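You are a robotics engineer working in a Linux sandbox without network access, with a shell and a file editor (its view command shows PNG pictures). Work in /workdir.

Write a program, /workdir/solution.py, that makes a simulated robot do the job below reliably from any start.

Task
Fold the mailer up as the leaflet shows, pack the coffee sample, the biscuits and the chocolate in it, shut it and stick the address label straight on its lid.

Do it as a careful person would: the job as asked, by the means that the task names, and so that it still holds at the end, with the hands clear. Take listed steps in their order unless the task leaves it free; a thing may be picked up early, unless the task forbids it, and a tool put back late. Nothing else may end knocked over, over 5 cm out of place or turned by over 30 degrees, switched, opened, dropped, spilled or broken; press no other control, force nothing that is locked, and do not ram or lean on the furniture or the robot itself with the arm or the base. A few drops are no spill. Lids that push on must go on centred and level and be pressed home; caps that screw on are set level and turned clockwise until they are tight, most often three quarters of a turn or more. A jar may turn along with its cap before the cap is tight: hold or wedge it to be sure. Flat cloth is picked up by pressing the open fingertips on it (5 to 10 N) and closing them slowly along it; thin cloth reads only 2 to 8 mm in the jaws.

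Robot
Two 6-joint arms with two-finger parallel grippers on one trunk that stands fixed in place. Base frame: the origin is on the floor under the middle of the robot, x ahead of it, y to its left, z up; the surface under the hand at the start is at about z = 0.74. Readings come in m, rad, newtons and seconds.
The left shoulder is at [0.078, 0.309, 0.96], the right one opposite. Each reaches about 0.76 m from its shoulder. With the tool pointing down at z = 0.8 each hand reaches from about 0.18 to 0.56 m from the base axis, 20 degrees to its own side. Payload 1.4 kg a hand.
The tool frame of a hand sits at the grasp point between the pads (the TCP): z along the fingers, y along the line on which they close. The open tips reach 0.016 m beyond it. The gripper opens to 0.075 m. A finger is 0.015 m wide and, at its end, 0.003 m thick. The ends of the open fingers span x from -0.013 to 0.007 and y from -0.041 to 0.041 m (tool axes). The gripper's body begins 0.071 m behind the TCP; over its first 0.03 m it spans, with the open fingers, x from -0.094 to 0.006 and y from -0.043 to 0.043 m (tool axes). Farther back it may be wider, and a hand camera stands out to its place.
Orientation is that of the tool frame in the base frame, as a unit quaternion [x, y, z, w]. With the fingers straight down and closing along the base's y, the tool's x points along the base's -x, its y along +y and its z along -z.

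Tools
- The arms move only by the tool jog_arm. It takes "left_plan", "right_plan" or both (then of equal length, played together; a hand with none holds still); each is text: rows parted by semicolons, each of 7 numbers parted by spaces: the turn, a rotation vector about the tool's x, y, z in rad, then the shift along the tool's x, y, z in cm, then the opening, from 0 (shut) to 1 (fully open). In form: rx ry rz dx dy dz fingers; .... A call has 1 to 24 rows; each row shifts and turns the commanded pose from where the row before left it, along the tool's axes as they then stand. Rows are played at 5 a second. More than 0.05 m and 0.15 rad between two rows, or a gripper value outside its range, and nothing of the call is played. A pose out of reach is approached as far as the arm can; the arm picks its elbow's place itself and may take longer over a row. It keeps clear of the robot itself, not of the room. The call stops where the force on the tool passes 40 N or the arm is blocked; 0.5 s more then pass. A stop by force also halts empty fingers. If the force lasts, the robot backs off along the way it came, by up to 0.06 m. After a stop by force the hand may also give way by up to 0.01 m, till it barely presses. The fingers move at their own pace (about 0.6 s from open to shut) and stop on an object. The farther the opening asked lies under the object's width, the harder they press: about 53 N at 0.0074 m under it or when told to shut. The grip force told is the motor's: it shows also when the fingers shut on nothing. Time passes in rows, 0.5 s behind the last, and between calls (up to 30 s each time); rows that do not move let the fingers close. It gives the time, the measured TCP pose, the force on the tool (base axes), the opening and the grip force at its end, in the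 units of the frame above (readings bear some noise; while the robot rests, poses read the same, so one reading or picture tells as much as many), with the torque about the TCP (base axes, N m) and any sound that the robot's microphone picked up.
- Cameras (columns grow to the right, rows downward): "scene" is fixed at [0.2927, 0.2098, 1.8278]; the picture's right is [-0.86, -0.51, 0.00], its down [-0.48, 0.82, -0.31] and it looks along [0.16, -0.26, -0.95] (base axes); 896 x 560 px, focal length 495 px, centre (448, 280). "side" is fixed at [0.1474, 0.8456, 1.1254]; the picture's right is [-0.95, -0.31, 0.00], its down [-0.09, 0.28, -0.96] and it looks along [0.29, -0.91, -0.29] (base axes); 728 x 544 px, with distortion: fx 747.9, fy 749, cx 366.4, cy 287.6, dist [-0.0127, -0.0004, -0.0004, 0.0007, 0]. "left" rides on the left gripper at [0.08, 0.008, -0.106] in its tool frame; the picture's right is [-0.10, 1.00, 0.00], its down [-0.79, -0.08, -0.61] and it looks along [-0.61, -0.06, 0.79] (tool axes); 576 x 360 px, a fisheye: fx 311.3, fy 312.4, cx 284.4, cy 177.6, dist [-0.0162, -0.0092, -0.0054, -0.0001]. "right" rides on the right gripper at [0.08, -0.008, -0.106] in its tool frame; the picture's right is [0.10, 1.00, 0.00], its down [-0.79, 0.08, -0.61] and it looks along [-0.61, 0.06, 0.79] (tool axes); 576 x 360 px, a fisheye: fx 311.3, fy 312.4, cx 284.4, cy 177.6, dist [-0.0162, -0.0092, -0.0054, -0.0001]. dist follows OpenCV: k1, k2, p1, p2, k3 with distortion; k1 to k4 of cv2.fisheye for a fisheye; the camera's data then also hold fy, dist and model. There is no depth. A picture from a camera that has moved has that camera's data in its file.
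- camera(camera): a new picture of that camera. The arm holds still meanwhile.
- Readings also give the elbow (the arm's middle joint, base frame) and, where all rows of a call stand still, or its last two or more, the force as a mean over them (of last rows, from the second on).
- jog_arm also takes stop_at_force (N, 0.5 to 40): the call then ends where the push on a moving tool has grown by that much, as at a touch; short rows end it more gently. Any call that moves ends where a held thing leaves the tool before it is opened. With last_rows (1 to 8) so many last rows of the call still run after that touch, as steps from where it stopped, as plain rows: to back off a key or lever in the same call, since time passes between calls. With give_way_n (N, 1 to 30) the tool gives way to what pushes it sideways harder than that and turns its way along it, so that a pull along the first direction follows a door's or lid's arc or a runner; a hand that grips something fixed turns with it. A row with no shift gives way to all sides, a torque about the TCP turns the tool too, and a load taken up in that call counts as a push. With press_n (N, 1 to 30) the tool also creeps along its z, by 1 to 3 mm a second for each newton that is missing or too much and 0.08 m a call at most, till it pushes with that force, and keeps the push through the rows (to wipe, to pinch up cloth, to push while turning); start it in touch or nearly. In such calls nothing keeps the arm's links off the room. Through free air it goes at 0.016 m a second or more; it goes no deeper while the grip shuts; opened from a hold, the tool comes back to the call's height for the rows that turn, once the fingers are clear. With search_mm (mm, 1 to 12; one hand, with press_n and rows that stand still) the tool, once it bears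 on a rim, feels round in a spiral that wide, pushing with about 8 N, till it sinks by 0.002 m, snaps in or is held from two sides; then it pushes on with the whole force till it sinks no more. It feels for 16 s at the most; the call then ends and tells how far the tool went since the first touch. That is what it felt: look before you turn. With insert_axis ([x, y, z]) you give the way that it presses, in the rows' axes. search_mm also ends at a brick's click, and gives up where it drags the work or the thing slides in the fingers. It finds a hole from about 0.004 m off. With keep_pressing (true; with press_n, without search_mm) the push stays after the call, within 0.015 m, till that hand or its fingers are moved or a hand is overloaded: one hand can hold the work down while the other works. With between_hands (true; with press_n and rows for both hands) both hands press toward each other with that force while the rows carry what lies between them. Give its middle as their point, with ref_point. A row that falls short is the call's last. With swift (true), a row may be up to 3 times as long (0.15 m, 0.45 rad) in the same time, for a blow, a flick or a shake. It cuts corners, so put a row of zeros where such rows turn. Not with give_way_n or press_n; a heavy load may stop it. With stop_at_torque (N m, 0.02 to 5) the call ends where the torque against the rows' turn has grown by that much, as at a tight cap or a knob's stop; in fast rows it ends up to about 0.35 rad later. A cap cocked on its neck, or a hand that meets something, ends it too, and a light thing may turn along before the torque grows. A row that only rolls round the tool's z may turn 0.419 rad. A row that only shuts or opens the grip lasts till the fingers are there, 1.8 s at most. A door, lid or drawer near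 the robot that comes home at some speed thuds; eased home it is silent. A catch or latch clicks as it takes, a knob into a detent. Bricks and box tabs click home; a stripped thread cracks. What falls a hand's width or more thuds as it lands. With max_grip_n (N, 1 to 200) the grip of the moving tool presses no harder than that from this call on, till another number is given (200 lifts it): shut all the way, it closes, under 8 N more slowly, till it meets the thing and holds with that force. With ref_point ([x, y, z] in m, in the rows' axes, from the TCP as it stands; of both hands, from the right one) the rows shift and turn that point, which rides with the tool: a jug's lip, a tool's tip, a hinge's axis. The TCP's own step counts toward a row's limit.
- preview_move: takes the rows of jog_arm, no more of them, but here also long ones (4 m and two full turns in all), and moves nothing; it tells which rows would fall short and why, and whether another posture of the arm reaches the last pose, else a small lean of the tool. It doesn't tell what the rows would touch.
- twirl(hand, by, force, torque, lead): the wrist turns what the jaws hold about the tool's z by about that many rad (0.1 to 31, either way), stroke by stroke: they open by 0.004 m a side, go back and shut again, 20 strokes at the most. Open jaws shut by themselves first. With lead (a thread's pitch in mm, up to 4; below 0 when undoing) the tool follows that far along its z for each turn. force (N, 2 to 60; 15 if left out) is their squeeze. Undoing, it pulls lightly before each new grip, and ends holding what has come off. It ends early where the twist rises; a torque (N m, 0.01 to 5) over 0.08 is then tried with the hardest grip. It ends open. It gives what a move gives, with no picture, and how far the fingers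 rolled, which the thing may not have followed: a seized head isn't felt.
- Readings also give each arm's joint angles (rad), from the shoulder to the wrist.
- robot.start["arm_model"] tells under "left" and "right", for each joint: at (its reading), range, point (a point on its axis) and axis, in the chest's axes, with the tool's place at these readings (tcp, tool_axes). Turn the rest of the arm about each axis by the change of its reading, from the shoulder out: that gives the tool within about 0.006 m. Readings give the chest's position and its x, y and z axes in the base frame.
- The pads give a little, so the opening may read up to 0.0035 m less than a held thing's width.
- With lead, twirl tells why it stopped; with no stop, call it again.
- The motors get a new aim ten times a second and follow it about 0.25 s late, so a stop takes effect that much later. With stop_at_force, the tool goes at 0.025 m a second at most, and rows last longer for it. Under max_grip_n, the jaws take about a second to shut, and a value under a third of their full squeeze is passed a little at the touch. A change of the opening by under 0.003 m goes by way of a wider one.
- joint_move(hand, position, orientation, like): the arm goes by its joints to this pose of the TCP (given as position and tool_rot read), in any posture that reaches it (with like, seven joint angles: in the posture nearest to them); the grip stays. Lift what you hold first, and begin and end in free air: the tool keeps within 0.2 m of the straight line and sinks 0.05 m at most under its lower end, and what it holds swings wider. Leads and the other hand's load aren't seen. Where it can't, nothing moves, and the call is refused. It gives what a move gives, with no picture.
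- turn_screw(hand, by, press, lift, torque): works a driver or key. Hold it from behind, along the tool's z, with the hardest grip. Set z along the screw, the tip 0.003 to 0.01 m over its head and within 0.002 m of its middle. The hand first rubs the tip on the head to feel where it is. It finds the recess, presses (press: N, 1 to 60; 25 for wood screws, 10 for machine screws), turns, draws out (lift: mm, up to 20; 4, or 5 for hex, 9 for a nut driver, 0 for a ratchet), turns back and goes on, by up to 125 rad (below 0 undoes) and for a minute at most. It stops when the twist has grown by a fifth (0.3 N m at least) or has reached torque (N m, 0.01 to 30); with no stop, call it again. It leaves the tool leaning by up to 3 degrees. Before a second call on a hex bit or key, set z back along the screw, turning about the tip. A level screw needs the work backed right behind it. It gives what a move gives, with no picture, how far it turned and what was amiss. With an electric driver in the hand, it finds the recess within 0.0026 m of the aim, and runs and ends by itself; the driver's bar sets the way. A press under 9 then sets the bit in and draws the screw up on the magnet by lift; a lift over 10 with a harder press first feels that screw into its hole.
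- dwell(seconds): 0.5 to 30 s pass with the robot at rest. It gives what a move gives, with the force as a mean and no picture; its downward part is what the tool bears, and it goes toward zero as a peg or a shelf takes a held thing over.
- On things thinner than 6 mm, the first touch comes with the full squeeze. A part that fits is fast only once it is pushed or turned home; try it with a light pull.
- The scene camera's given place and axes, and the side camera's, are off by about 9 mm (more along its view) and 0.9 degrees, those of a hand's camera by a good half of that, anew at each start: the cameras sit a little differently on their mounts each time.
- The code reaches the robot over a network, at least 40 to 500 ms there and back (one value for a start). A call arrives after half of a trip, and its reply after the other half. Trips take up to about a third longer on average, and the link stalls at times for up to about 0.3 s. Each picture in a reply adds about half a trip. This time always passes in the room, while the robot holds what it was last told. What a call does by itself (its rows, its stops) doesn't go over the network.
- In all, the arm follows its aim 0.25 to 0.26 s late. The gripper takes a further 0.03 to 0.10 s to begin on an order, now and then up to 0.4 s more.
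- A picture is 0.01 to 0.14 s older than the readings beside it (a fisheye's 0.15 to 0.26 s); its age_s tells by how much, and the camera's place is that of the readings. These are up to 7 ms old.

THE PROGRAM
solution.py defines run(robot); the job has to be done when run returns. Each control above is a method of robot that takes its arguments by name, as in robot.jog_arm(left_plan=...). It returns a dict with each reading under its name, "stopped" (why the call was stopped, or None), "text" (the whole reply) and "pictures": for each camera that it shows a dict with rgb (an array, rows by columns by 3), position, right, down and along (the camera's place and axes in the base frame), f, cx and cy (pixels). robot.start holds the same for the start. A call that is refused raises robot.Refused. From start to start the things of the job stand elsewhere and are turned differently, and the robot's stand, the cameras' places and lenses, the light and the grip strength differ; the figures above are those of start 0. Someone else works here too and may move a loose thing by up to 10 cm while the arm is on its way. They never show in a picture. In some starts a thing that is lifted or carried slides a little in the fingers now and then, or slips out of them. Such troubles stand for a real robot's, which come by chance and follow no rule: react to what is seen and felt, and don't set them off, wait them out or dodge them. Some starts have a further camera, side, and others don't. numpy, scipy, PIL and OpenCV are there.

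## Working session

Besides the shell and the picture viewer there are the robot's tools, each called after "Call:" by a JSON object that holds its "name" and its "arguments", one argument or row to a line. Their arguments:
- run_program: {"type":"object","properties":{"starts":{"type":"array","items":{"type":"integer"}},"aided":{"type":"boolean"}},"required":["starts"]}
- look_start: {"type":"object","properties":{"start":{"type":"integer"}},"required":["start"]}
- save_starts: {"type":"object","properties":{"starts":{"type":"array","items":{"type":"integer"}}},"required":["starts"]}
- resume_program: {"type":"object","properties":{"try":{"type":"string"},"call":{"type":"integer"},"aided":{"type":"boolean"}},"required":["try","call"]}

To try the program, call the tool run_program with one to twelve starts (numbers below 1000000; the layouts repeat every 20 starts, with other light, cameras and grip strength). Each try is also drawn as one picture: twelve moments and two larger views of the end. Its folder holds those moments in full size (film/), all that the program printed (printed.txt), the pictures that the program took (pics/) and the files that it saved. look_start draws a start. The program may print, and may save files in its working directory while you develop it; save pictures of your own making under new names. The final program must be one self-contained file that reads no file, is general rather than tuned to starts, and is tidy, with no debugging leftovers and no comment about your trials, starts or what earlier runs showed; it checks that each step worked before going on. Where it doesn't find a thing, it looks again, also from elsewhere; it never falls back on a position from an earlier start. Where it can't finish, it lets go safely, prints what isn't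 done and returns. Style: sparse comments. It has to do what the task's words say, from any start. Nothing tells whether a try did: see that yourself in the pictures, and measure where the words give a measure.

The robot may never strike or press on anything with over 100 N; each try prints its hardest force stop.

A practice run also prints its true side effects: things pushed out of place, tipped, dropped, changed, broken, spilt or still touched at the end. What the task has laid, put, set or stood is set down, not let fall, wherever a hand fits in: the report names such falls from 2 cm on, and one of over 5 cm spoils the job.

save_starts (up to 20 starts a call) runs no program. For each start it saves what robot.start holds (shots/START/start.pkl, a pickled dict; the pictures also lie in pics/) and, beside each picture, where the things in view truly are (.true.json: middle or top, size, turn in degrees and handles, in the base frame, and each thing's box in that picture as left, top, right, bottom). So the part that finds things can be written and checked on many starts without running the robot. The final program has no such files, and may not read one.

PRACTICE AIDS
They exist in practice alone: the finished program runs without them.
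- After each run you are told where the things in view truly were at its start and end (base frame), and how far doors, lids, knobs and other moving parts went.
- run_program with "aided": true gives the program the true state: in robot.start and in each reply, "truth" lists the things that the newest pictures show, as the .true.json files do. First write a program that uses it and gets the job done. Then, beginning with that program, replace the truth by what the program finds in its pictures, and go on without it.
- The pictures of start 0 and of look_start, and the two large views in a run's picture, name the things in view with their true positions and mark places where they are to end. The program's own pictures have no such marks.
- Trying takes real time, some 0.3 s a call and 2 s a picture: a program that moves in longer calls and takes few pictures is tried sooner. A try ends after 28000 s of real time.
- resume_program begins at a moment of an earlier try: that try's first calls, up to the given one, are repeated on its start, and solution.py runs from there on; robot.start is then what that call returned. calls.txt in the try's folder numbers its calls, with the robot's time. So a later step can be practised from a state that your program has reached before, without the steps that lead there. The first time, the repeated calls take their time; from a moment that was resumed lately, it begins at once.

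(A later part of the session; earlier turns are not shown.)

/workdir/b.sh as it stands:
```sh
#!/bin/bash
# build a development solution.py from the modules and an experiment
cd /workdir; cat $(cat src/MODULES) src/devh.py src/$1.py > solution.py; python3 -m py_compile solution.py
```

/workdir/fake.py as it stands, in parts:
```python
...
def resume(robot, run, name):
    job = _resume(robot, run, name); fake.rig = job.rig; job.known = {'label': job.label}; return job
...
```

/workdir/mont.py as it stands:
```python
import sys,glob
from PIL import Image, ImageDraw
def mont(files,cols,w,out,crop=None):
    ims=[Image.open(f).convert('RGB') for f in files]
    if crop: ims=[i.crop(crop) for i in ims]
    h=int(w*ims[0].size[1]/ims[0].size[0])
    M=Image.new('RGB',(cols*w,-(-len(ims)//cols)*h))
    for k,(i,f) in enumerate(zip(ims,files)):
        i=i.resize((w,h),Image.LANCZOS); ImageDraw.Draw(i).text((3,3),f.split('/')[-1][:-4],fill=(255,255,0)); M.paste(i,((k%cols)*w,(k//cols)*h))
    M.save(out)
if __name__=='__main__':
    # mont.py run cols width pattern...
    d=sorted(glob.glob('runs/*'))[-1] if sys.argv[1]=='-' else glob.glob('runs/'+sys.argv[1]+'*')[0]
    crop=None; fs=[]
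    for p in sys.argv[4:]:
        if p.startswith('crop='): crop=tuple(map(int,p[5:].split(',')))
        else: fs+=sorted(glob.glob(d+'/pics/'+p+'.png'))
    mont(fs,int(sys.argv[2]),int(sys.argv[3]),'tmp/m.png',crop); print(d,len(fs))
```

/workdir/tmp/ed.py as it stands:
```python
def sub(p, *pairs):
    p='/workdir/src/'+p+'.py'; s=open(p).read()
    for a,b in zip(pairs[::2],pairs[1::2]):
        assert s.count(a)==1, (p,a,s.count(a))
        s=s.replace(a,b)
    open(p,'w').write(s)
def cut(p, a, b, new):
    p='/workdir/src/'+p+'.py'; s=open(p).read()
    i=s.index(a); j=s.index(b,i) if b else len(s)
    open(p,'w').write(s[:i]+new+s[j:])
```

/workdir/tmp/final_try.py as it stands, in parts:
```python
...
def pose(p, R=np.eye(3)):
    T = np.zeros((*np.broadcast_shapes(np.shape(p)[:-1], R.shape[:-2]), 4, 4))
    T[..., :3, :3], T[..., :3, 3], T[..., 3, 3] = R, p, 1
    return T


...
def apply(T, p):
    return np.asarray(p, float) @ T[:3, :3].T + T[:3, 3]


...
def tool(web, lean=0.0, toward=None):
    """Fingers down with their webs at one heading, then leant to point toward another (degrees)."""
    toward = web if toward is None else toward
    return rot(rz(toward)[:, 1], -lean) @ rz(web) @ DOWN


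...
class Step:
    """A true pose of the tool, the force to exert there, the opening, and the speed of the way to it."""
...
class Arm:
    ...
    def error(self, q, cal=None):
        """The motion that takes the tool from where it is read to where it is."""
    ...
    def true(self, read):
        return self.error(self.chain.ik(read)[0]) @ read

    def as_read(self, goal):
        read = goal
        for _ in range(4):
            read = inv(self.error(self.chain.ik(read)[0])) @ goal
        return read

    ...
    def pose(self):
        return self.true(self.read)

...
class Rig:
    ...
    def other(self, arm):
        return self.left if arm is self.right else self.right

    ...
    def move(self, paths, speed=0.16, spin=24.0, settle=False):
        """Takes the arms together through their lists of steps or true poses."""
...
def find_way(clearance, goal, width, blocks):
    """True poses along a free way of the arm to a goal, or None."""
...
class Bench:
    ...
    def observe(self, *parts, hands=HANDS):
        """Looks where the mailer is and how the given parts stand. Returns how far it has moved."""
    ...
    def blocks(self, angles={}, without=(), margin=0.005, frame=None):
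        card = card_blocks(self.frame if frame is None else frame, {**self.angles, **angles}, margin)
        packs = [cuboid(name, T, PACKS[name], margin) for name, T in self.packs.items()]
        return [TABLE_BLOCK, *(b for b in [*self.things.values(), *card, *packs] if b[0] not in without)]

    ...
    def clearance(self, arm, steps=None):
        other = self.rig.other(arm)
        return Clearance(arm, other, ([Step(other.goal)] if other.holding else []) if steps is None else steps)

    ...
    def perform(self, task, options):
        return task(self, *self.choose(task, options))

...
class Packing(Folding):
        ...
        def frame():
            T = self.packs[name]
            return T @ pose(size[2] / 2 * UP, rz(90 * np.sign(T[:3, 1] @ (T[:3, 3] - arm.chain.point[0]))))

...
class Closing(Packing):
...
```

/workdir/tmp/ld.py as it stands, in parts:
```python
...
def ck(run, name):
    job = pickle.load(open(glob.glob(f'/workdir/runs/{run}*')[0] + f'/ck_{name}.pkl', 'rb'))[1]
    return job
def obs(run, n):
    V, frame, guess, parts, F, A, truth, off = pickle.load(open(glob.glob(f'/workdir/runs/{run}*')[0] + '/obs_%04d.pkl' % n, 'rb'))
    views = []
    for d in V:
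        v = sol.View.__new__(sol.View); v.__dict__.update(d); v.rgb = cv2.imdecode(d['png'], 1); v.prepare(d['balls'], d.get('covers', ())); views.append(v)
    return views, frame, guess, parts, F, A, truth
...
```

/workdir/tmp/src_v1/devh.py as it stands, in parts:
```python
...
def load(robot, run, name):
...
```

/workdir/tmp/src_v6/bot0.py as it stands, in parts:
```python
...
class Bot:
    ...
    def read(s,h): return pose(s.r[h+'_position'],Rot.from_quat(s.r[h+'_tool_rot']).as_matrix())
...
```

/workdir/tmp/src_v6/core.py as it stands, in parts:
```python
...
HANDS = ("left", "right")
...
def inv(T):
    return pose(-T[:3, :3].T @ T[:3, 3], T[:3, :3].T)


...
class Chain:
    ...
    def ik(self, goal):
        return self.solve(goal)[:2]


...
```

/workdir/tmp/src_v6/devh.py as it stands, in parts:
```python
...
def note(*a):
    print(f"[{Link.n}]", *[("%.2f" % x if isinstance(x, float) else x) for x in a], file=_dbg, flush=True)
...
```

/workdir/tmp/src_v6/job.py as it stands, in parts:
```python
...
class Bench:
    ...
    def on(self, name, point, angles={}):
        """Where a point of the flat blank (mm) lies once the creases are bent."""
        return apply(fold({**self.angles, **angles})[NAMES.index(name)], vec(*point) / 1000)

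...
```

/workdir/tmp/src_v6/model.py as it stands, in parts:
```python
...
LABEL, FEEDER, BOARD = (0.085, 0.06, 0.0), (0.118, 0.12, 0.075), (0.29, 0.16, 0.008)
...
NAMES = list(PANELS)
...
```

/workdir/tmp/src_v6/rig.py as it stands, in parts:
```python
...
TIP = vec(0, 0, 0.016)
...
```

View /workdir/tmp/m.png

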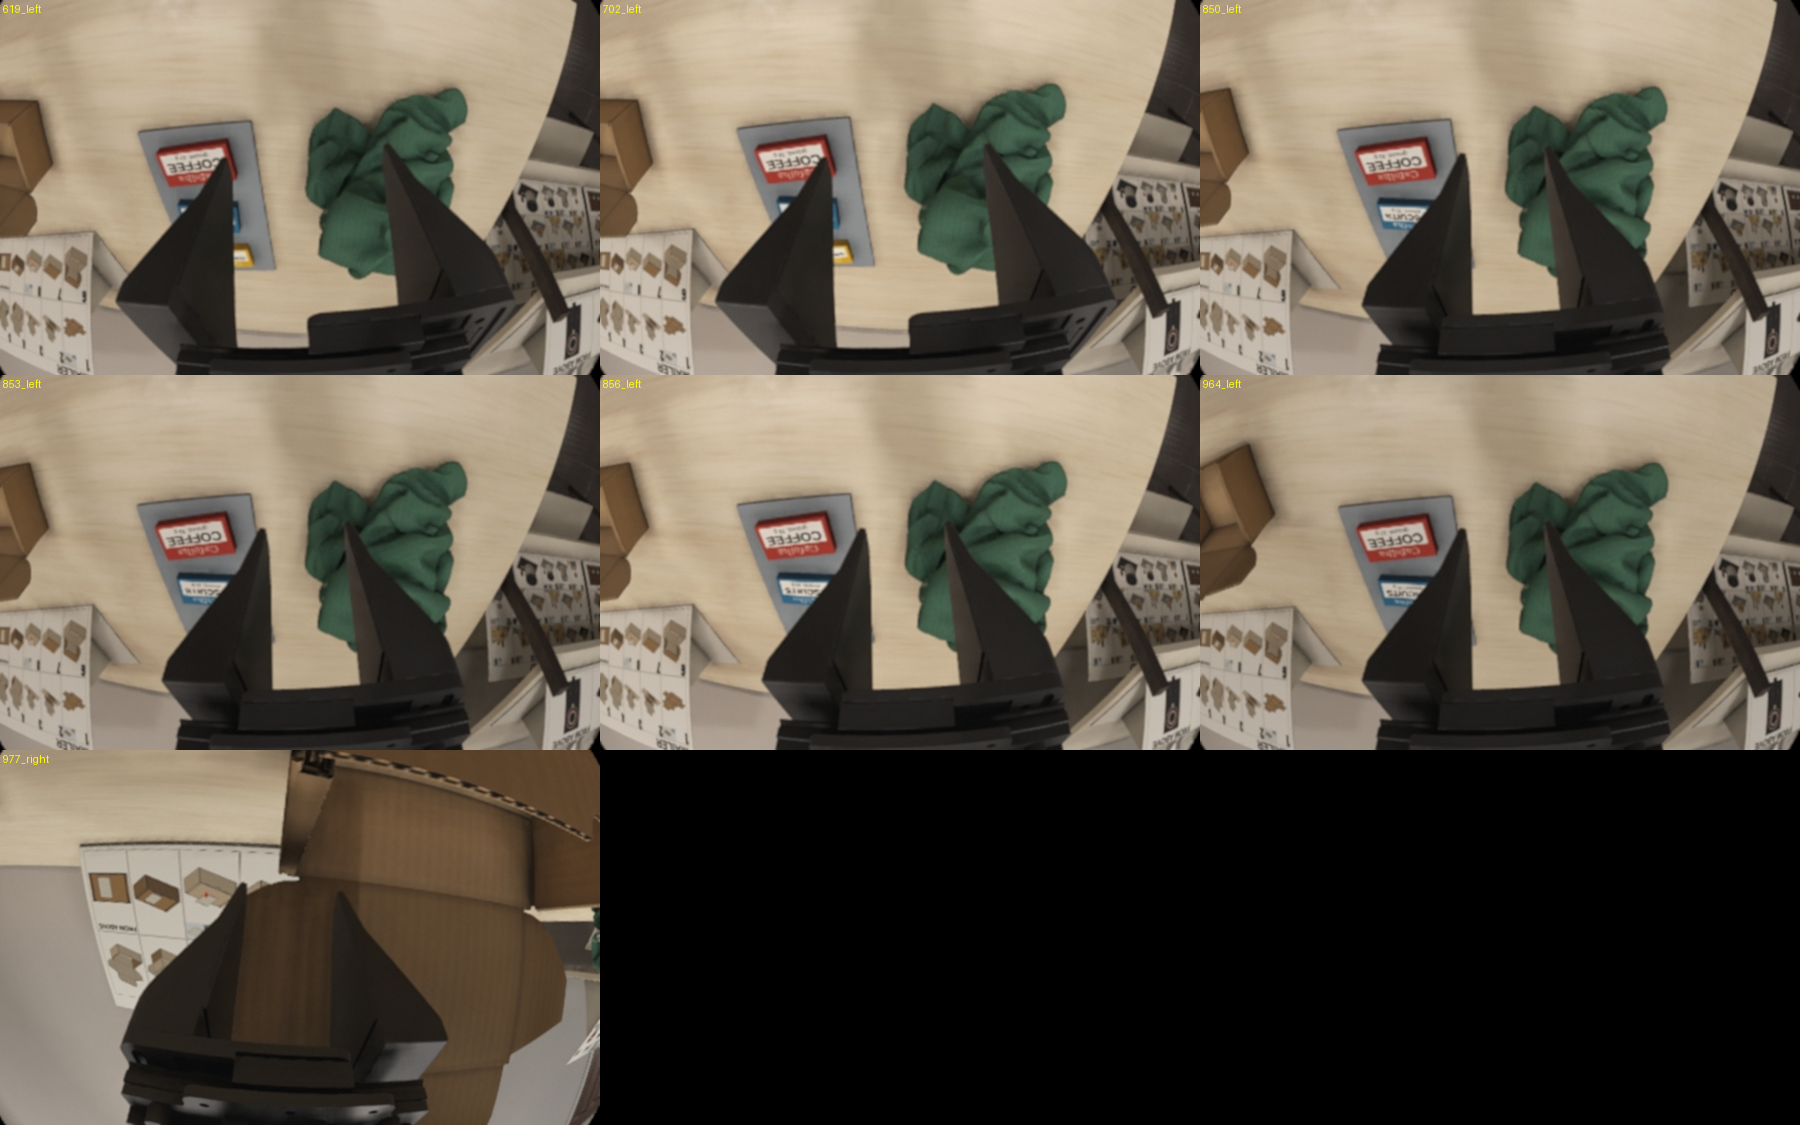

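```bash
cd /workdir; cat > tmp/e.py <<'EOF'
import sys; sys.path.insert(0,'/workdir/tmp')
from ed import sub, cut
sub('rig', '''    def settle(self, *arms, within=0.0008):''', '''    def follow(self, arm, steps, shift, within=0.003, **pace):
        """Moves step by step, shifted against what pushes the tip off its way. Returns the shift that this took."""
        for step in steps:
            for _ in range(4):
                self.move({arm: replace(step, pose=pose(shift) @ step.pose)}, **pace)
                miss = apply(step.pose, TIP) - arm.tip
                note("    follow miss", miss * 1e3, "shift", shift * 1e3, "w", arm.width * 1e3) if self.robot else None
                if np.abs(miss).max() < within:
                    break
                shift = np.clip(shift + miss - np.clip(miss, -0.6 * within, 0.6 * within), -0.025, 0.025)
        return shift

    def settle(self, *arms, within=0.0008):''')
sub('lid', '''        self.rig.move({arm: steps[4:6]}, speed=0.04)
''', '''        shift = self.rig.follow(arm, steps[3:4], np.zeros(3), 0.008, speed=0.04)
        shift = self.rig.follow(arm, steps[4:6], shift / 2, 0.004, speed=0.04)
''', '''        self.rig.move({arm: steps[6:8]}, speed=0.04)
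''', '''        shift = self.rig.follow(arm, steps[6:8], shift, 0.004, speed=0.04)
''', '''        self.rig.move({arm: steps[8:-1]}, speed=0.03, spin=15)
''', '''        shift = self.rig.follow(arm, steps[8:11], shift, 0.005, speed=0.03, spin=15)
        self.rig.move({arm: [replace(step, pose=pose(shift / 2) @ step.pose) for step in steps[11:-1]]}, speed=0.03, spin=15)
''', '''                path.append(on("tuck", 287, off, min(start + onward, most), tuck, lean, 0.058 if tuck < 110 else 0.053, force))
''', '''                lid = min(start + onward, most)
                lean += np.interp(lid, (47, 62), (0, 22)) * (start > 15 and tuck < 110)
                path.append(on("tuck", 287, off, lid, tuck, lean, 0.058 if tuck < 110 else 0.053, force))
''')
EOF
python3 tmp/e.py; cat > src/x6.py <<'EOF'
def main(robot):
    job = resume(robot, "087_start62", "bend_tuck_left")
    job.observe("lid", "tuck")
    job.perform(Closing.shut_lid, zip(HANDS)); job.observe("lid", "tuck", "back")
EOF
./b.sh x2; timeout 100 env OMP_NUM_THREADS=1 python3 fake.py 2 | tail -3; ./b.sh x6
```

```text
 chose smooth_label 0 left lack 1.1
 chose square_up 0 (0.374 -0.034 15) left lack 0.0
robot time 727 s, 312 calls, 187 pics, cpu 46 s
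```

Call:
{"name": "resume_program", "arguments": {
  "try": "087_start62",
  "call": 1227,
  "aided": true
}}

```text
start 62: the program ran to its end; ended at 1428 s after 75 calls; force stops 2, the hardest at 40 N; side effects: none; picture: runs/088_start62/film.png
truly, at the start (base frame, m): mailer middle [0.31, -0.223, 0.741], turned -116.0 degrees; coffee sample middle [0.422, 0.21, 0.756], turned -101.0 degrees; mailer inside top [0.314, -0.225, 0.743], turned -116.0 degrees; biscuits middle [0.513, 0.182, 0.756], turned -110.0 degrees; chocolate middle [0.603, 0.166, 0.756], turned -102.0 degrees; address label middle [0.403, -0.541, 0.815], turned -65.0 degrees; mailer back wall middle [0.395, -0.265, 0.741], turned to -0.0 degrees (shut 90.0, open 0.0); green t-shirt middle [0.453, 0.433, 0.784]; mailer front wall middle [0.225, -0.182, 0.741], turned to 0.0 degrees (shut 90.0, open 0.0); mailer right outer wall middle [0.253, -0.339, 0.741], turned to -0.0 degrees (shut 90.0, open 0.0); mailer right back ear middle [0.342, -0.369, 0.741], turned to 0.0 degrees (shut 90.0, open 0.0); mailer right front ear middle [0.175, -0.287, 0.741], turned to -0.0 degrees (shut 90.0, open 0.0); mailer left outer wall middle [0.367, -0.108, 0.741], turned to -0.0 degrees (shut 90.0, open 0.0); mailer right wall top middle [0.236, -0.374, 0.741], turned to 0.0 degrees (shut 90.0, open 0.0); mailer left back ear middle [0.445, -0.16, 0.741], turned to 0.0 degrees (shut 90.0, open 0.0); mailer left front ear middle [0.277, -0.078, 0.741], turned to -0.0 degrees (shut 90.0, open 0.0)
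truly, at the end (base frame, m): mailer middle [0.349, -0.034, 0.741], turned -94.0 degrees; coffee sample middle [0.347, -0.03, 0.751], turned 88.0 degrees; mailer inside top [0.353, -0.035, 0.743], turned -94.0 degrees; biscuits middle [0.349, -0.032, 0.768], turned 86.0 degrees; chocolate middle [0.35, -0.033, 0.784], turned 86.0 degrees; address label middle [0.403, -0.541, 0.815], turned -65.0 degrees; green t-shirt middle [0.453, 0.433, 0.784]; label feeder middle [0.44, -0.524, 0.777], turned -65.0 degrees; mailer right wall top middle [0.343, -0.125, 0.813], turned to 87.7 degrees (shut 90.0, open 0.0); mailer right front ear middle [0.309, -0.122, 0.777], turned to 89.5 degrees (shut 90.0, open 0.0); mailer right outer wall middle [0.343, -0.128, 0.777], turned to 89.6 degrees (shut 90.0, open 0.0); mailer right lid wing middle [0.35, -0.115, 0.791], turned to 94.6 degrees (shut 90.0, open 0.0); mailer right inner wall middle [0.343, -0.121, 0.778], turned to 91.7 degrees (shut 90.0, open 0.0); mailer right back ear middle [0.379, -0.127, 0.778], turned to 89.5 degrees (shut 90.0, open 0.0); mailer left wall top middle [0.355, 0.056, 0.813], turned to 86.2 degrees (shut 90.0, open 0.0); gift goods board middle [0.514, 0.186, 0.744], turned -105.0 degrees
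truly, parts that move: mailer back wall turns from 90 (shut) to 0 (open) degrees: -0 at the start, -0.5 to 92.3 on the way, 83.9 at the end; mailer front wall turns from 90 (shut) to 0 (open) degrees: 0 at the start, 0 to 161.5 on the way, 87.5 at the end; mailer right outer wall turns from 90 (shut) to 0 (open) degrees: -0 at the start, -1.7 to 90.4 on the way, 89.6 at the end; mailer right back ear turns from 90 (shut) to 0 (open) degrees: 0 at the start, 0 to 172 on the way, 89.5 at the end; mailer right front ear turns from 90 (shut) to 0 (open) degrees: -0 at the start, -78.7 to 159.9 on the way, 89.5 at the end; mailer left outer wall turns from 90 (shut) to 0 (open) degrees: -0 at the start, -0.1 to 90.4 on the way, 89.6 at the end; mailer right wall top turns from 90 (shut) to 0 (open) degrees: 0 at the start, 0 to 89.6 on the way, 87.7 at the end; mailer left back ear turns from 90 (shut) to 0 (open) degrees: 0 at the start, 0 to 172 on the way, 89.5 at the end
```

```bash
cd /workdir; d=$(ls -d runs/* | tail -1); echo $d; cut -c1-170 $d/dbg.txt
```

```text
runs/088_start62
[1230]  see (0.344 -0.040 -0) err [ 0.6 -0.4] 0.0 955/1048 lid=-2/-1 tuck=49/49 Ltop=80/86 Linner=99/93 
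[1230]  chose shut_lid 0 left lack 0.0
[1239]  see (0.344 -0.040 -0) err [ 0.5 -0.5] -0.2 501/562 Ltop=80/86 Rtop=80/88 Linner=99/93 
[1251]    probe held [-0.5  0.5] lid=36 tuck=90
[1252]     follow miss [-5.3  3.3 -5.6] shift [0. 0. 0.] w 58.30
[1254]     follow miss [-6.1  4.4 -6.8] shift [0. 0. 0.] w 58.30
[1256]     follow miss [-5.2  4.  -3.2] shift [-3.7  2.  -4.4] w 58.30
[1257]     follow miss [-4.5  4.1 -2.4] shift [-6.6  3.6 -5.3] w 58.30
[1258]     follow miss [-3.3  4.2 -2. ] shift [-8.7  5.4 -5.3] w 58.30
[1260]     follow miss [-5.2  2.4 -6.1] shift [-9.6  7.2 -5.3] w 52.80
[1261]     follow miss [-4.6  3.6 -3.4] shift [-12.4   7.2  -9. ] w 53.00
[1262]     follow miss [-4.5  3.3 -3. ] shift [-14.5   8.3 -10. ] w 53.20
[1263]     follow miss [-3.7  3.4 -2.6] shift [-16.6   9.2 -10.6] w 53.20
[1265]    probe bent [-1.5  1.5] lid=54 tuck=124 front=88
[1267]     follow miss [-4.2  2.7 -4.6] shift [-16.6   9.2 -10.6] w 53.20
[1268]     follow miss [-3.2  3.  -3.6] shift [-18.4   9.5 -12.8] w 53.20
[1270]     follow miss [-3.8  2.4 -3.9] shift [-18.4   9.5 -12.8] w 56.50
[1272]    probe in [-2.5  1.5] lid=68 tuck=122
[1274]     follow miss [15.2 -0.7  5.3] shift [-18.4   9.5 -12.8] w 58.90
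[1276]     follow miss [14.6 -0.8  5.1] shift [ -6.2   9.5 -10.5] w 58.80
[1278]     follow miss [10.3 -1.6  3.4] shift [ 5.4  9.5 -8.4] w 58.80
[1279]     follow miss [ 6.7 -1.9  3. ] shift [12.7  9.5 -8. ] w 58.80
[1281]     follow miss [-1.1 -2.4  3.6] shift [16.4  9.5 -8. ] w 63.70
[1283]     follow miss [-9.  -2.3  4.5] shift [16.4  9.5 -8. ] w 69.00
[1285]     follow miss [-8.5 -1.9  5.5] shift [10.4  9.5 -6.5] w 69.00
[1286]     follow miss [-4.6 -2.8  6.5] shift [ 4.8  9.5 -4. ] w 68.60
[1287]     follow miss [-1.5 -5.7  6.4] shift [ 3.3  9.5 -0.5] w 68.60
[1290]    probe home [1.5 6.5] lid=98 tuck=81
[1302]  see (0.346 -0.034 -4) err [ 0.8 -1.3] 0.3 1088/1104 lid=106 tuck=96 back=85 Rtop=80/88 Rinner=99/92 Ltop=80/86 
[1302] END real=2947 pics=12
```

```bash
cd /workdir; for d in runs/087_*; do echo $d $(stat -c %y $d/ck_cal.pkl | cut -c12-19) $(stat -c %y $d/pics/003_scene.png | cut -c12-19) $(stat -c %y $d/film.png | cut -c12-19) $(grep END $d/dbg.txt) $(tail -1 $d/calls.txt); done
cat > tmp/e.py <<'EOF'
import sys; sys.path.insert(0,'/workdir/tmp')
from ed import sub, cut
sub('rig', '''def follow(self, arm, steps, shift, within=0.003, **pace):
        """Moves step by step, shifted against what pushes the tip off its way. Returns the shift that this took."""''',
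'''def follow(self, arm, steps, shift, within, across, **pace):
        """Moves step by step, shifted against what pushes the tip off its way in a plane. Returns the shift that this took."""''',
'''                miss = apply(step.pose, TIP) - arm.tip
''', '''                miss = np.cross(across, np.cross(apply(step.pose, TIP) - arm.tip, across))
''')
sub('lid', 'np.zeros(3), 0.008, speed', 'np.zeros(3), 0.008, hinge, speed', 'shift / 2, 0.004, speed', 'shift / 2, 0.0045, hinge, speed',
 'steps[6:8], shift, 0.004, speed', 'steps[6:8], shift, 0.004, hinge, speed', 'steps[8:11], shift, 0.005, speed', 'steps[8:11], shift / 2, 0.008, hinge, speed',
 'other, upright = self.rig.other(arm), 90 - back', 'other, upright, hinge = self.rig.other(arm), 90 - back, self.frame[:3, 1]')
sub('fold', '''        locked = rig.robot is None or "click" in rig.heard
''', '''        # A wall that has stayed rolled in by itself since the last pressing is held, click or not.
        locked = rig.robot is None or "click" in rig.heard or bent > 174 and self.retry > 1
''')
EOF
python3 tmp/e.py; grep -n "def finish" -B1 -A62 src/label.py; grep -n "def rolled" -A4 src/*.py
```

```text
runs/087_start126 14:47:06 00:00:00 00:00:00 [1361] END real=2554 pics=238 1361 1548.5 s camera
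runs/087_start135 14:48:46 00:00:00 00:00:00 [2559] END real=5044 pics=269 2559 2517.4 s camera
runs/087_start61 14:49:52 00:00:00 00:00:00 [1285] END real=2349 pics=239 1285 1372.2 s camera
runs/087_start62 14:48:48 00:00:00 00:00:00 [1622] END real=3043 pics=289 1622 1806.3 s jog_arm
runs/087_start63 14:47:36 00:00:00 00:00:00 [1357] END real=2254 pics=241 1357 1277.3 s camera
runs/087_start64 14:49:44 00:00:00 00:00:00 [1426] END real=2346 pics=256 1426 1358.2 s camera
runs/087_start69 14:47:42 00:00:00 00:00:00 [1387] END real=2393 pics=235 1387 1392.6 s camera
runs/087_start70 14:48:09 00:00:00 00:00:00 [1503] END real=2635 pics=295 1503 1528.5 s jog_arm
runs/087_start73 14:47:36 00:00:00 00:00:00 [1531] END real=2567 pics=259 1531 1390.0 s camera
runs/087_start74 14:48:41 00:00:00 00:00:00 [1409] END real=2380 pics=240 1409 1381.7 s camera
runs/087_start77 14:49:11 00:00:00 00:00:00 [1259] END real=2293 pics=224 1259 1355.2 s camera
runs/087_start78 14:49:44 00:00:00 00:00:00 [1267] END real=1971 pics=231 1267 1118.2 s camera
src/fold.py:19:    def rolled(self, side):
src/fold.py-20-        return self.angles[f"{side} inner"] > 85
src/fold.py-21-
src/fold.py-22-    def take_side(self, hand, side, place=None, **to):
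src/fold.py-23-        """Grips a side's finished wall, or else its back ear; then slides the mailer to a place, or turns the ear to new angles."""
```

```bash
cd /workdir; sed -n '/def attempt\|def stage\|def places/,/^def run/p' src/label.py | head -90; grep -n "STAGE FAILED" -B14 -A6 src/label.py | head -5; cat tmp/ld.py; sed -n '/^def arm_balls/,/^def fit_path/p' src/space.py | head -90
```

```text
    def attempt(self, task, options):
        """Performs a stage of the job; after a failure again, from a fresh look at everything."""
        for k in range(3):
            try:
                if k:
                    self.clear()
                    self.observe(*self.loose_parts())
                self.survey(self.views if k else [self.rig.look()])
                return self.perform(task, options())
            except Failed as e:
                note("STAGE FAILED", e)
                failure = e
        raise failure

    def fold_up(self):
        self.attempt(Job.fold_back_ear, lambda: ((hand, side) for hand, side in (HANDS[:1] * 2, HANDS[1:] * 2, HANDS[::-1], HANDS)))
        self.attempt(Job.fold_back, lambda: zip(self.places(0.345, -0.03, 0)))
        self.attempt(Job.fold_front, lambda: itertools.product(self.places(0.375, -0.035, 0), HANDS[::-1]))
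        while len(self.locked) < 2:
            self.attempt(Job.fold_side, lambda: ((T, side) for T in self.places(0.365 + 0.025 * len(self.locked), -0.035, 0, 60) for side in HANDS if side not in self.locked))

    def fill(self):
        self.attempt(Job.pack, lambda: zip(self.places(0.345, -0.035, 0)))
        self.return_board()

    def shut_and_label(self):
        self.attempt(Job.close, lambda: zip(self.places(0.36, -0.04, 0)))
        self.attempt(Job.stick_label, self.label_places)
        self.attempt(Job.square_up, lambda: itertools.product([self.frame], HANDS))
        self.inspect_lid()
        if not self.shut:
            raise Failed("the lid has come open")
        if self.rig.robot and ((turn := self.label_turn()) is None or turn > 5):
            raise Failed("the label is not seen to lie straight on the lid")

    def left_to_do(self):
        todo = ["fold the mailer up"] * (len(self.locked) < 2) + [f"pack the {name}" for name in PACKS if name not in self.stowed]
        todo += ["put the board back"] * bool(np.linalg.norm(self.board_shift) > 0.04)
        return todo + ["shut the lid"] * (not self.shut) + ["stick the label on"] * (not self.labelled)


def run(robot):
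164-        self.press(other, down, self.lid_top()[2, 3], 12)
165-        self.rig.move({arm: steps[1:]}, speed=0.04)
166-        self.clear()
167-
168-    def attempt(self, task, options):
import sys, pickle, os, types, glob, numpy as np
os.environ['OMP_NUM_THREADS']='1'; os.chdir('/workdir/tmp')
sol = types.ModuleType('sol'); sys.modules['sol'] = sol
exec(compile(open(os.environ.get('SOL', '/workdir/solution.py')).read(), 'solution.py', 'exec'), sol.__dict__)
sol.note = lambda *a: print(*[("%.2f" % x if isinstance(x, float) else x) for x in a], flush=True)
globals().update({k: v for k, v in sol.__dict__.items() if not k.startswith('__')})
def ck(run, name):
    job = pickle.load(open(glob.glob(f'/workdir/runs/{run}*')[0] + f'/ck_{name}.pkl', 'rb'))[1]
    return job
def obs(run, n):
    V, frame, guess, parts, F, A, truth, off = pickle.load(open(glob.glob(f'/workdir/runs/{run}*')[0] + '/obs_%04d.pkl' % n, 'rb'))
    views = []
    for d in V:
        v = sol.View.__new__(sol.View); v.__dict__.update(d); v.rgb = cv2.imdecode(d['png'], 1); v.prepare(d['balls'], d.get('covers', ())); views.append(v)
    return views, frame, guess, parts, F, A, truth
def steps_of(job, arm, steps):
    F = inv(job.frame)
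    for s in steps:
        T = F @ s.pose; r = arm.as_read(s.pose); C = F @ arm.true(arm.bent(r, np.array(s.push, float)) @ r)
        print('tip', apply(T, TIP) * 1e3, 'cmd', apply(C, TIP) * 1e3, 'z', T[:3, 2] * 100, 'y', T[:3, 1] * 100, 'q', np.degrees(arm.chain.ik(r)[0]).round())
def arm_balls(arm, tools, width):
    """Joint angles, their margin, and the balls of hand and arm, for tool poses as they are read."""
    q, margin, limb = arm.chain.solve(tools)
    hand = np.r_[hand_balls(width, arm.side), arm.load]
    centres = np.einsum("...ij,kj->...ki", tools[..., :3, :3], hand[:, :3]) + tools[..., None, :3, 3]
    return q, margin, np.concatenate([centres, limb], -2), np.r_[hand[:, 3], LIMB_RADII]


def commanded(centres, bent):
    """The balls of an arm as the robot's own guard sees them while the hand pushes."""
    hand = centres[..., :-len(LIMB_RADII), :]
    return np.concatenate([apply(bent, hand), centres[..., -len(LIMB_RADII):, :]], -2)


def block(name, frame, outline, half, margin):
    """A convex prism about the plane z = 0 of a frame: its side planes, its middle plane, half its height."""
    edge = np.roll(outline, -1, 0) - outline
    out = np.c_[edge[:, 1], -edge[:, 0]] / np.linalg.norm(edge, axis=1, keepdims=True)
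    sides = np.c_[out, 0 * out[:, 0], -dot(out, outline)][np.argsort(-dot(edge, edge))]
    planes = np.r_[np.resize(sides, (8, 4)), [(0, 0, 1, 0)]] @ inv(frame)
    return name, planes, half, margin


def cuboid(name, frame, size, margin):
    return block(name, frame, rectangle(*size[:2]), size[2] / 2, margin)


def card_blocks(frame, angles, margin=0.005):
    return [block(name, frame @ T, PANELS[name][3], HALF, margin) for name, T in zip(NAMES, fold(angles))]


TABLE_BLOCK = cuboid("table", pose((0.5, 0, TABLE - 0.1)), (2, 3, 0.2), 0.008)
BEAM_BLOCK = cuboid("beam", pose((0, 0, 0.66)), (0.32, 3, 0.4), 0.012)


def block_gaps(blocks, points):
    planes, half = np.array([b[1] for b in blocks], np.float32), np.array([b[2] for b in blocks], np.float32)
    flat = points.reshape(-1, 3).astype(np.float32)
    d = (planes[..., :3].reshape(-1, 3) @ flat.T).reshape(len(blocks), 9, -1) + planes[..., 3:]
    side, up = d[:, :8].max(1), np.abs(d[:, 8]) - half[:, None]
    gaps = np.hypot(np.maximum(side, 0), np.maximum(up, 0)) + np.minimum(np.maximum(side, up), 0)
    return gaps.reshape(len(blocks), *points.shape[:-1])


class Clearance:
    """Tells by how much poses of one arm lack room, with the other arm at the given steps."""

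    def __init__(self, arm, other, steps):
        self.arm = arm
        read, true, radii = [np.full((1, 3), 9.0)], [np.full((1, 3), 9.0)], [[0]]
        for step in steps:
            T = other.as_read(step.pose)
            _, _, centres, r = arm_balls(other, T, other.width if step.width is None else step.width)
            read.append(commanded(centres, other.bent(T, step.push))), true.append(apply(step.pose @ inv(T), centres)), radii.append(r)
        self.others, self.other_radii = (np.concatenate(read), np.concatenate(true)), np.concatenate(radii)

    def lack(self, reads, error, width, blocks, tip=None, bent=np.eye(4)):
        """Shortfall in m for each kind of obstacle; things may come close near the touching point, tip."""
        q, room, centres, radii = arm_balls(self.arm, reads, width)
        true = np.einsum("...ij,...kj->...ki", error[..., :3, :3], centres) + error[..., None, :3, 3]
        centres = commanded(centres, bent)
        need = np.array([b[3] for b in blocks])[:, None] + 0 * radii
        if tip is not None:
            hand = hand_balls(width, self.arm.side)
            close = np.r_[0.1 * np.linalg.norm(hand[:, :3] - tip, axis=1) - 0.004, [-0.005] * len(self.arm.load)]
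            need[:, :len(close)] = np.minimum(need[:, :len(close)], close)
        rows = [*(need[:, None] + radii - block_gaps(blocks, true)).max(-1)]
        rows.append((BEAM_BLOCK[3] + radii - np.minimum(*block_gaps([BEAM_BLOCK], np.array([centres, true]))[0])).max(-1))
        near = 0 * rows[0] - 1
        for mine, theirs in zip((centres, true), self.others):
            d = cdist(mine.reshape(-1, 3), theirs) - self.other_radii
            near = np.maximum(near, (0.01 + radii - d.min(1).reshape(len(reads), -1)).max(-1))
        return np.array(rows + [near, (0.07 - room) / 5]), q


@dataclass
class Touch:
    """Where a point of the hand is to be, with the hand's preferred turn and how far that may give (degrees)."""
    at: np.ndarray
    turn: np.ndarray
    blocks: list
    tip: np.ndarray
    width: float
    give: tuple
    push: tuple = (0, 0, 0)
    speed: float = None
    angles: dict = None


def fit_path(clearance, touches, supple=15.0):
```

```bash
cd /workdir/tmp; cat > a78.py <<'EOF'
from ld import *
j = ck("087_start78", "fold_side_left")
j = j[1] if isinstance(j, tuple) else j
import json
np.set_printoptions(precision=2, suppress=True)
for n in ("1226_left", "1261_left"):
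    print(n, {k: v for k, v in json.load(open(f"/workdir/runs/087_start78/pics/{n}.json")).items() if k in ("position", "along", "right")})
V = obs("087_start78", 1226)[0]; v = V[1]; arm = j.rig.left
print("end q", np.degrees(v.q), v.tool[:3, 3])
d = json.load(open("/workdir/runs/087_start78/pics/1226_left.json"))
C = pose(d["position"], np.array([d["right"], d["down"], d["along"]]).T)
T = C @ inv(v.told) @ v.tool
print("start q", np.degrees(arm.chain.ik(T)[0]), T[:3, 3], np.degrees(arm.chain.lo), np.degrees(arm.chain.hi))
o = obs("087_start78", 1213); j.frame = o[1]; j.angles = o[2]
arm.aim = arm.read = T; arm.grip = 0; arm.width = 0.055; arm.q = arm.chain.ik(T)[0]
cl = j.clearance(arm, [Step(j.rig.right.goal)])
way = find_way(cl, arm.true(v.tool), 0, j.blocks(margin=0.012))
for W in way:
    r = arm.as_read(W); q = arm.chain.ik(r)[0]
    lack, names = cl.lack(r[None], arm.error(q)[None], 0.055, j.blocks(margin=0.0))
    k = np.argmax(lack[:-3, 0]) if lack.ndim > 1 else np.argmax(lack[:-3])
    print(np.degrees(q).round(), W[:3, 3], names[k], np.ravel(lack[k]) * 1e3)
EOF
timeout 60 python3 a78.py
```

```text
1226_left {'position': [0.4914, 0.1578, 0.9007], 'right': [-0.956, 0.2928, -0.0169], 'along': [0.2051, 0.6263, -0.7521]}
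1261_left {'position': [0.3379, 0.0419, 0.9748], 'right': [0.991, -0.0938, 0.0953], 'along': [0.0191, -0.6062, -0.7951]}
end q [ 55.31  46.27  65.3   65.44  94.63 -34.49] [ 0.34 -0.04  0.87]
start q [ 3.22 50.3  73.3  54.63 93.2  81.87] [0.52 0.24 0.8 ] [-148.  -88.    2.  -88.    2. -118.] [173. 118. 175.  88. 178. 118.]Traceback (most recent call last):
  File "/workdir/tmp/a78.py", line 22, in <module>
    print(np.degrees(q).round(), W[:3, 3], names[k], np.ravel(lack[k]) * 1e3)
                                           ~~~~~^^^
IndexError: index 24 is out of bounds for axis 0 with size 1
```

```bash
cd /workdir/tmp; python3 - <<'EOF'
s=open('a78.py').read()
s=s[:s.index("for W in way")]+'''B = j.blocks(margin=0.0)
print({k: round(float(a)) for k, a in j.angles.items() if "wing" in k or k in ("lid", "tuck", "back")}, {k: round(a) for k, a in o[5].items() if "wing" in k or k in ("lid", "tuck", "back")})
for W in way:
    r = arm.as_read(W); q = arm.chain.ik(r)[0]
    lack = cl.lack(r[None], arm.error(q)[None], 0.055, B)[0][:len(B), 0]
    lack[[k for k, b in enumerate(B) if b[0] not in NAMES]] = -1
    print(np.degrees(q).round(), W[:3, 3], B[lack.argmax()][0], lack.max().round(4) * 1e3)
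'''
open('a78.py','w').write(s)
EOF
timeout 60 python3 a78.py; grep -n "def hand_balls" -A22 ../src/space.py
```

```text
1226_left {'position': [0.4914, 0.1578, 0.9007], 'right': [-0.956, 0.2928, -0.0169], 'along': [0.2051, 0.6263, -0.7521]}
1261_left {'position': [0.3379, 0.0419, 0.9748], 'right': [0.991, -0.0938, 0.0953], 'along': [0.0191, -0.6062, -0.7951]}
end q [ 55.31  46.27  65.3   65.44  94.63 -34.49] [ 0.34 -0.04  0.87]
start q [ 3.22 50.3  73.3  54.63 93.2  81.87] [0.52 0.24 0.8 ] [-148.  -88.    2.  -88.    2. -118.] [173. 118. 175.  88. 178. 118.]
{'back': 86, 'lid': -1, 'tuck': 0, 'left wing': 0, 'right wing': 0} {'left wing': 0, 'back': 83, 'lid': 0}
[ 6. 47. 76. 56. 95. 78.] [0.5  0.22 0.81] left wing -40.5
[ 9. 44. 78. 57. 97. 74.] [0.48 0.2  0.83] left wing -27.799999999999997
[13. 40. 80. 58. 98. 71.] [0.47 0.19 0.84] left wing -29.8
[ 16.  37.  83.  59. 100.  67.] [0.45 0.18 0.85] left wing -45.8
[ 19.  34.  85.  60. 102.  63.] [0.43 0.17 0.86] left wing -33.2
[ 22.  30.  88.  61. 104.  60.] [0.41 0.16 0.88] left wing -12.3
[ 25.  27.  90.  62. 105.  56.] [0.39 0.15 0.89] left wing -12.1
[ 28.  24.  93.  63. 107.  52.] [0.37 0.15 0.9 ] left wing -21.0
[ 31.  21.  95.  64. 109.  48.] [0.35 0.15 0.91] left wing -37.8
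[ 34.  17.  97.  65. 111.  45.] [0.33 0.15 0.92] lid -54.800000000000004
[ 37.  14. 100.  66. 112.  41.] [0.32 0.15 0.93] tuck -60.199999999999996
[ 39.  16.  98.  65. 110.  33.] [0.32 0.13 0.93] tuck -42.5
[ 41.  18.  96.  64. 108.  26.] [0.32 0.12 0.92] tuck -38.199999999999996
[ 43.  20.  93.  63. 106.  18.] [0.32 0.1  0.92] tuck -46.9
[ 45.  22.  91.  62. 104.  10.] [0.32 0.08 0.92] tuck -24.5
[ 47.  24.  89.  62. 102.   3.] [0.32 0.07 0.91] tuck -21.4
[50. 26. 87. 61. 99. -5.] [0.32 0.05 0.91] tuck -27.099999999999998
[ 52.  28.  85.  60.  97. -13.] [0.32 0.03 0.91] tuck -35.7
[ 54.  30.  83.  59.  95. -20.] [0.32 0.01 0.9 ] tuck -46.9
[ 56.  32.  81.  58.  93. -28.] [ 0.31 -0.01  0.9 ] tuck -60.8
[ 58.  34.  79.  58.  91. -36.] [ 0.31 -0.03  0.89] front -61.1
[ 57.  37.  75.  60.  92. -35.] [ 0.32 -0.03  0.89] front -55.599999999999994
[ 57.  40.  72.  62.  93. -35.] [ 0.32 -0.03  0.88] tuck -50.7
[ 56.  43.  69.  64.  94. -35.] [ 0.33 -0.03  0.87] tuck -41.9
[ 55.  46.  65.  65.  95. -34.] [ 0.34 -0.03  0.86] tuck -29.7
14:def hand_balls(width, side):
15-    """The hand as balls (x, y, z, radius) in its tool frame; those nearest the fingertips come first."""
16-    fingers = [(x, s * (width / 2 + r), z, r) for x, z, r in FINGER for s in (1, -1)]
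17-    body = BODY.copy()
18-    body[-1, 1] = side * 0.008
19-    return np.r_[fingers, body]
20-
21-
22-def arm_balls(arm, tools, width):
23-    """Joint angles, their margin, and the balls of hand and arm, for tool poses as they are read."""
24-    q, margin, limb = arm.chain.solve(tools)
25-    hand = np.r_[hand_balls(width, arm.side), arm.load]
26-    centres = np.einsum("...ij,kj->...ki", tools[..., :3, :3], hand[:, :3]) + tools[..., None, :3, 3]
27-    return q, margin, np.concatenate([centres, limb], -2), np.r_[hand[:, 3], LIMB_RADII]
28-
29-
30-def commanded(centres, bent):
31-    """The balls of an arm as the robot's own guard sees them while the hand pushes."""
32-    hand = centres[..., :-len(LIMB_RADII), :]
33-    return np.concatenate([apply(bent, hand), centres[..., -len(LIMB_RADII):, :]], -2)
34-
35-
36-def block(name, frame, outline, half, margin):
```

```bash
cd /workdir/tmp; cat > a135.py <<'EOF'
import pickle, glob, numpy as np
from ld import *
for run in sorted(glob.glob('/workdir/runs/087_*')):
    last = None
    for f in sorted(glob.glob(run + '/obs_*.pkl'))[:62:(1 if '135' in run else 100)]:
        t = pickle.load(open(f, 'rb'))[6].get("address label")
        if t:
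            c = np.r_[t["centre"], t["yaw"] / 1000]
            if last is None or np.abs(c - last).max() > 0.003: print(run[-8:], f[-8:-4], t["centre"], t["yaw"])
            last = c
EOF
timeout 50 python3 a135.py | grep 135; sed -n 2,51p ../runs/087_start135/dbg.txt | grep "chose\|plan\|CHECK" | cut -c1-110
```

```text
start135 0068 [0.425, -0.427, 0.815] -112.0
start135 0191 [0.386, -0.462, 0.768] 158.0
[44] CHECKPOINT cal t=54 real=78 pics=14 {'prev': 8, 'jog_': 35, 'came': 26} cpu 6
[48]  chose fold_back_ear 0 left left lack 0.0
[105] CHECKPOINT fold_back_ear_left_left t=112 real=171 pics=30 {'prev': 19, 'jog_': 84, 'came': 49, 'dwel': 1
[106]  chose fold_back 4 (0.325 -0.155 -9) lack 0.9
[110]  chose take_side 0 left left (0.325 -0.155 -9) lack 0.0
[199]  chose swing_back_wall 0 0 left lack 0.0
[215]   plan approach take_side left lack 4.7 reach choice 1
[252] CHECKPOINT fold_back t=265 real=417 pics=52 {'prev': 54, 'jog_': 236, 'came': 84, 'dwel': 6} cpu 29
[253]  chose fold_front 4 (0.375 -0.085 0) right lack 3.6
[253]  chose take_side 0 left left (0.375 -0.085 0) lack 0.0
[379]   plan work sweep_ear left lack 3.9 left front ear choice 0
[434] CHECKPOINT fold_front_right t=500 real=820 pics=90 {'prev': 116, 'jog_': 438, 'came': 151, 'dwel': 14} c
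```

```bash
cd /workdir; python3 mont.py 087_start64 3 600 $(ls runs/087_start64/pics | grep png | sort -n | awk -F_ '$1>715 && $1<790' | sed 's/.png//' | head -9); sed -n 700,724p runs/087_start64/calls.txt | tr '\n' ';'
```

```text
runs/087_start64 9
700 682.0 s preview_move;701 682.8 s jog_arm;702 683.8 s jog_arm;703 684.7 s jog_arm;704 685.6 s jog_arm;705 688.2 s jog_arm;706 688.4 s preview_move;707 689.5 s jog_arm;708 689.6 s camera;709 689.8 s camera;710 690.5 s preview_move;711 695.9 s jog_arm;712 696.0 s preview_move;713 701.4 s jog_arm;714 701.5 s preview_move;715 703.3 s jog_arm;716 704.1 s jog_arm;717 704.1 s preview_move;718 705.0 s jog_arm;719 705.9 s jog_arm;720 705.9 s preview_move;721 706.7 s jog_arm;722 707.5 s jog_arm;723 707.6 s camera;724 707.8 s camera;
```

View /workdir/tmp/m.png

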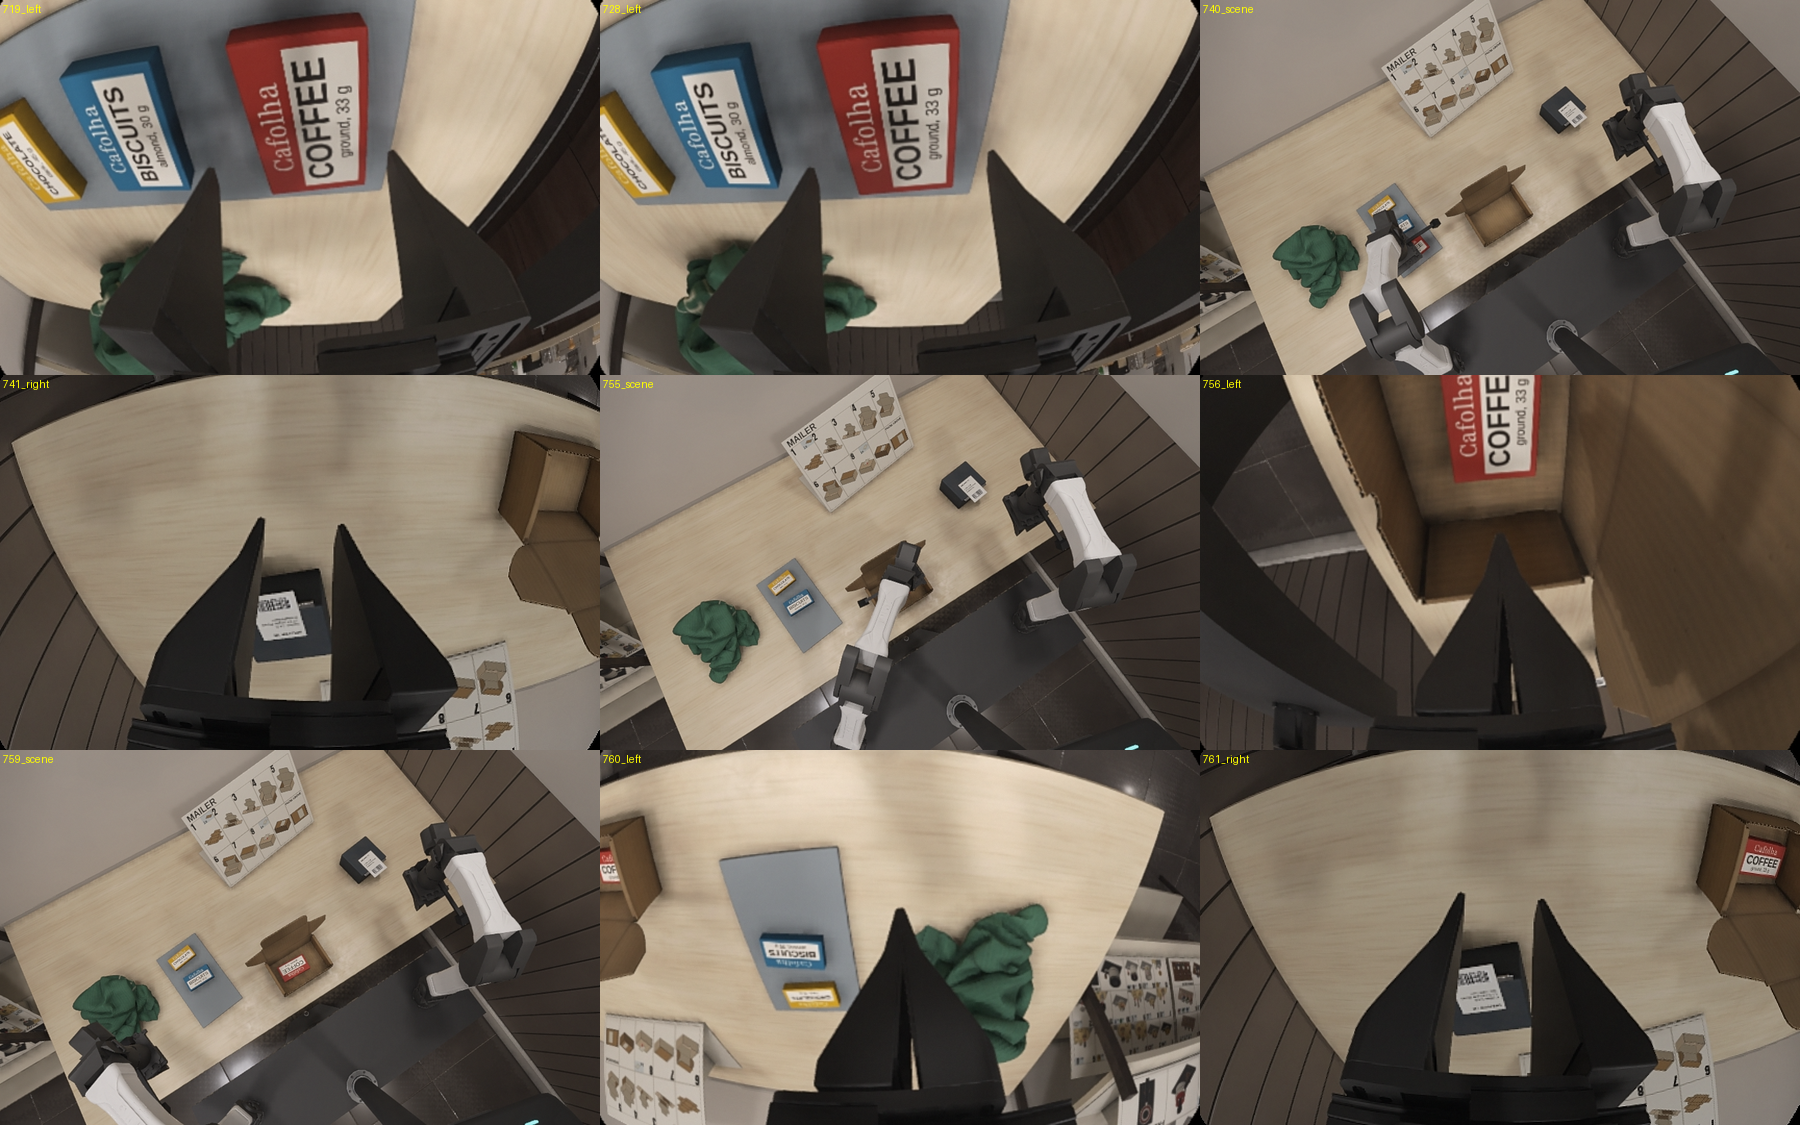

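```bash
cd /workdir; python3 mont.py 087_start135 4 450 crop=380,160,800,500 117_scene 120_scene 138_scene 157_scene 181_scene 193_scene 211_scene 227_scene; grep -n "FEEDER =\|FEEDER," src/*.py | head -3; cd tmp; python3 -c "
from ld import *
j = ck('087_start135', 'fold_back_ear_left_left'); print(j.things.keys(), None if j.label is None else j.label[:3,3]*1e3, FEEDER)"; cd ..; sed -n 9,26p runs/087_start135/dbg.txt | cut -c1-120
```

```text
runs/087_start135 8
src/job.py:90:            self.things["feeder"] = cuboid("feeder", frame @ pose((0.041, 0, -FEEDER[2] / 2)), FEEDER, 0.012)
src/model.py:7:LABEL, FEEDER, BOARD = (0.085, 0.06, 0.0), (0.118, 0.12, 0.075), (0.29, 0.16, 0.008)
dict_keys(['board', 'feeder', 'leaflet', 0]) [ 419.3 -427.9  815. ] (0.118, 0.12, 0.075)
[105] CHECKPOINT fold_back_ear_left_left t=112 real=171 pics=30 {'prev': 19, 'jog_': 84, 'came': 49, 'dwel': 1} cpu 12
[106]  chose fold_back 4 (0.325 -0.155 -9) lack 0.9
[110]  chose take_side 0 left left (0.325 -0.155 -9) lack 0.0
[122]  see (0.324 -0.138 6) err [-0.2 -0. ] 0.0 533/559 
[129]   gripped left 1.80
[141]  see (0.325 -0.159 -9) err [ 0.2 -0. ] 0.2 769/808 
[163]  see (0.325 -0.159 -8) err [ 0.2 -0.3] 0.3 577/649 
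[174]  see (0.325 -0.159 -8) err [ 0.3 -0.1] 0.3 440/572 Rbear=21/24 
[185]    over r tip [ 89.2 -52.2   7.7] miss [-0.8  2.7 -1.3] w 0.0 f [ 1. -3.  8.]
[191]  see (0.326 -0.159 -8) err [0.6 0. ] -0.6 585/623 Rbear=95/95 
[199]  chose swing_back_wall 0 0 left lack 0.0
[205]  see (0.326 -0.159 -8) err [ 0.6 -0.1] 0.5 508/578 
[211]   gripped right 2.10
[215]  see (0.327 -0.157 -9) err [-0.3  0. ] -0.5 494/550 back=50/50 Rbear=95/90 
[215]   plan approach take_side left lack 4.7 reach choice 1
[232]   gripped left 2.10
[252]  see (0.320 -0.157 -10) err [ 0.5 -0. ] -0.5 840/986 back=39/38 lid=-3/-0 Rbear=95/90 
[252] CHECKPOINT fold_back t=265 real=417 pics=52 {'prev': 54, 'jog_': 236, 'came': 84, 'dwel': 6} cpu 29
```

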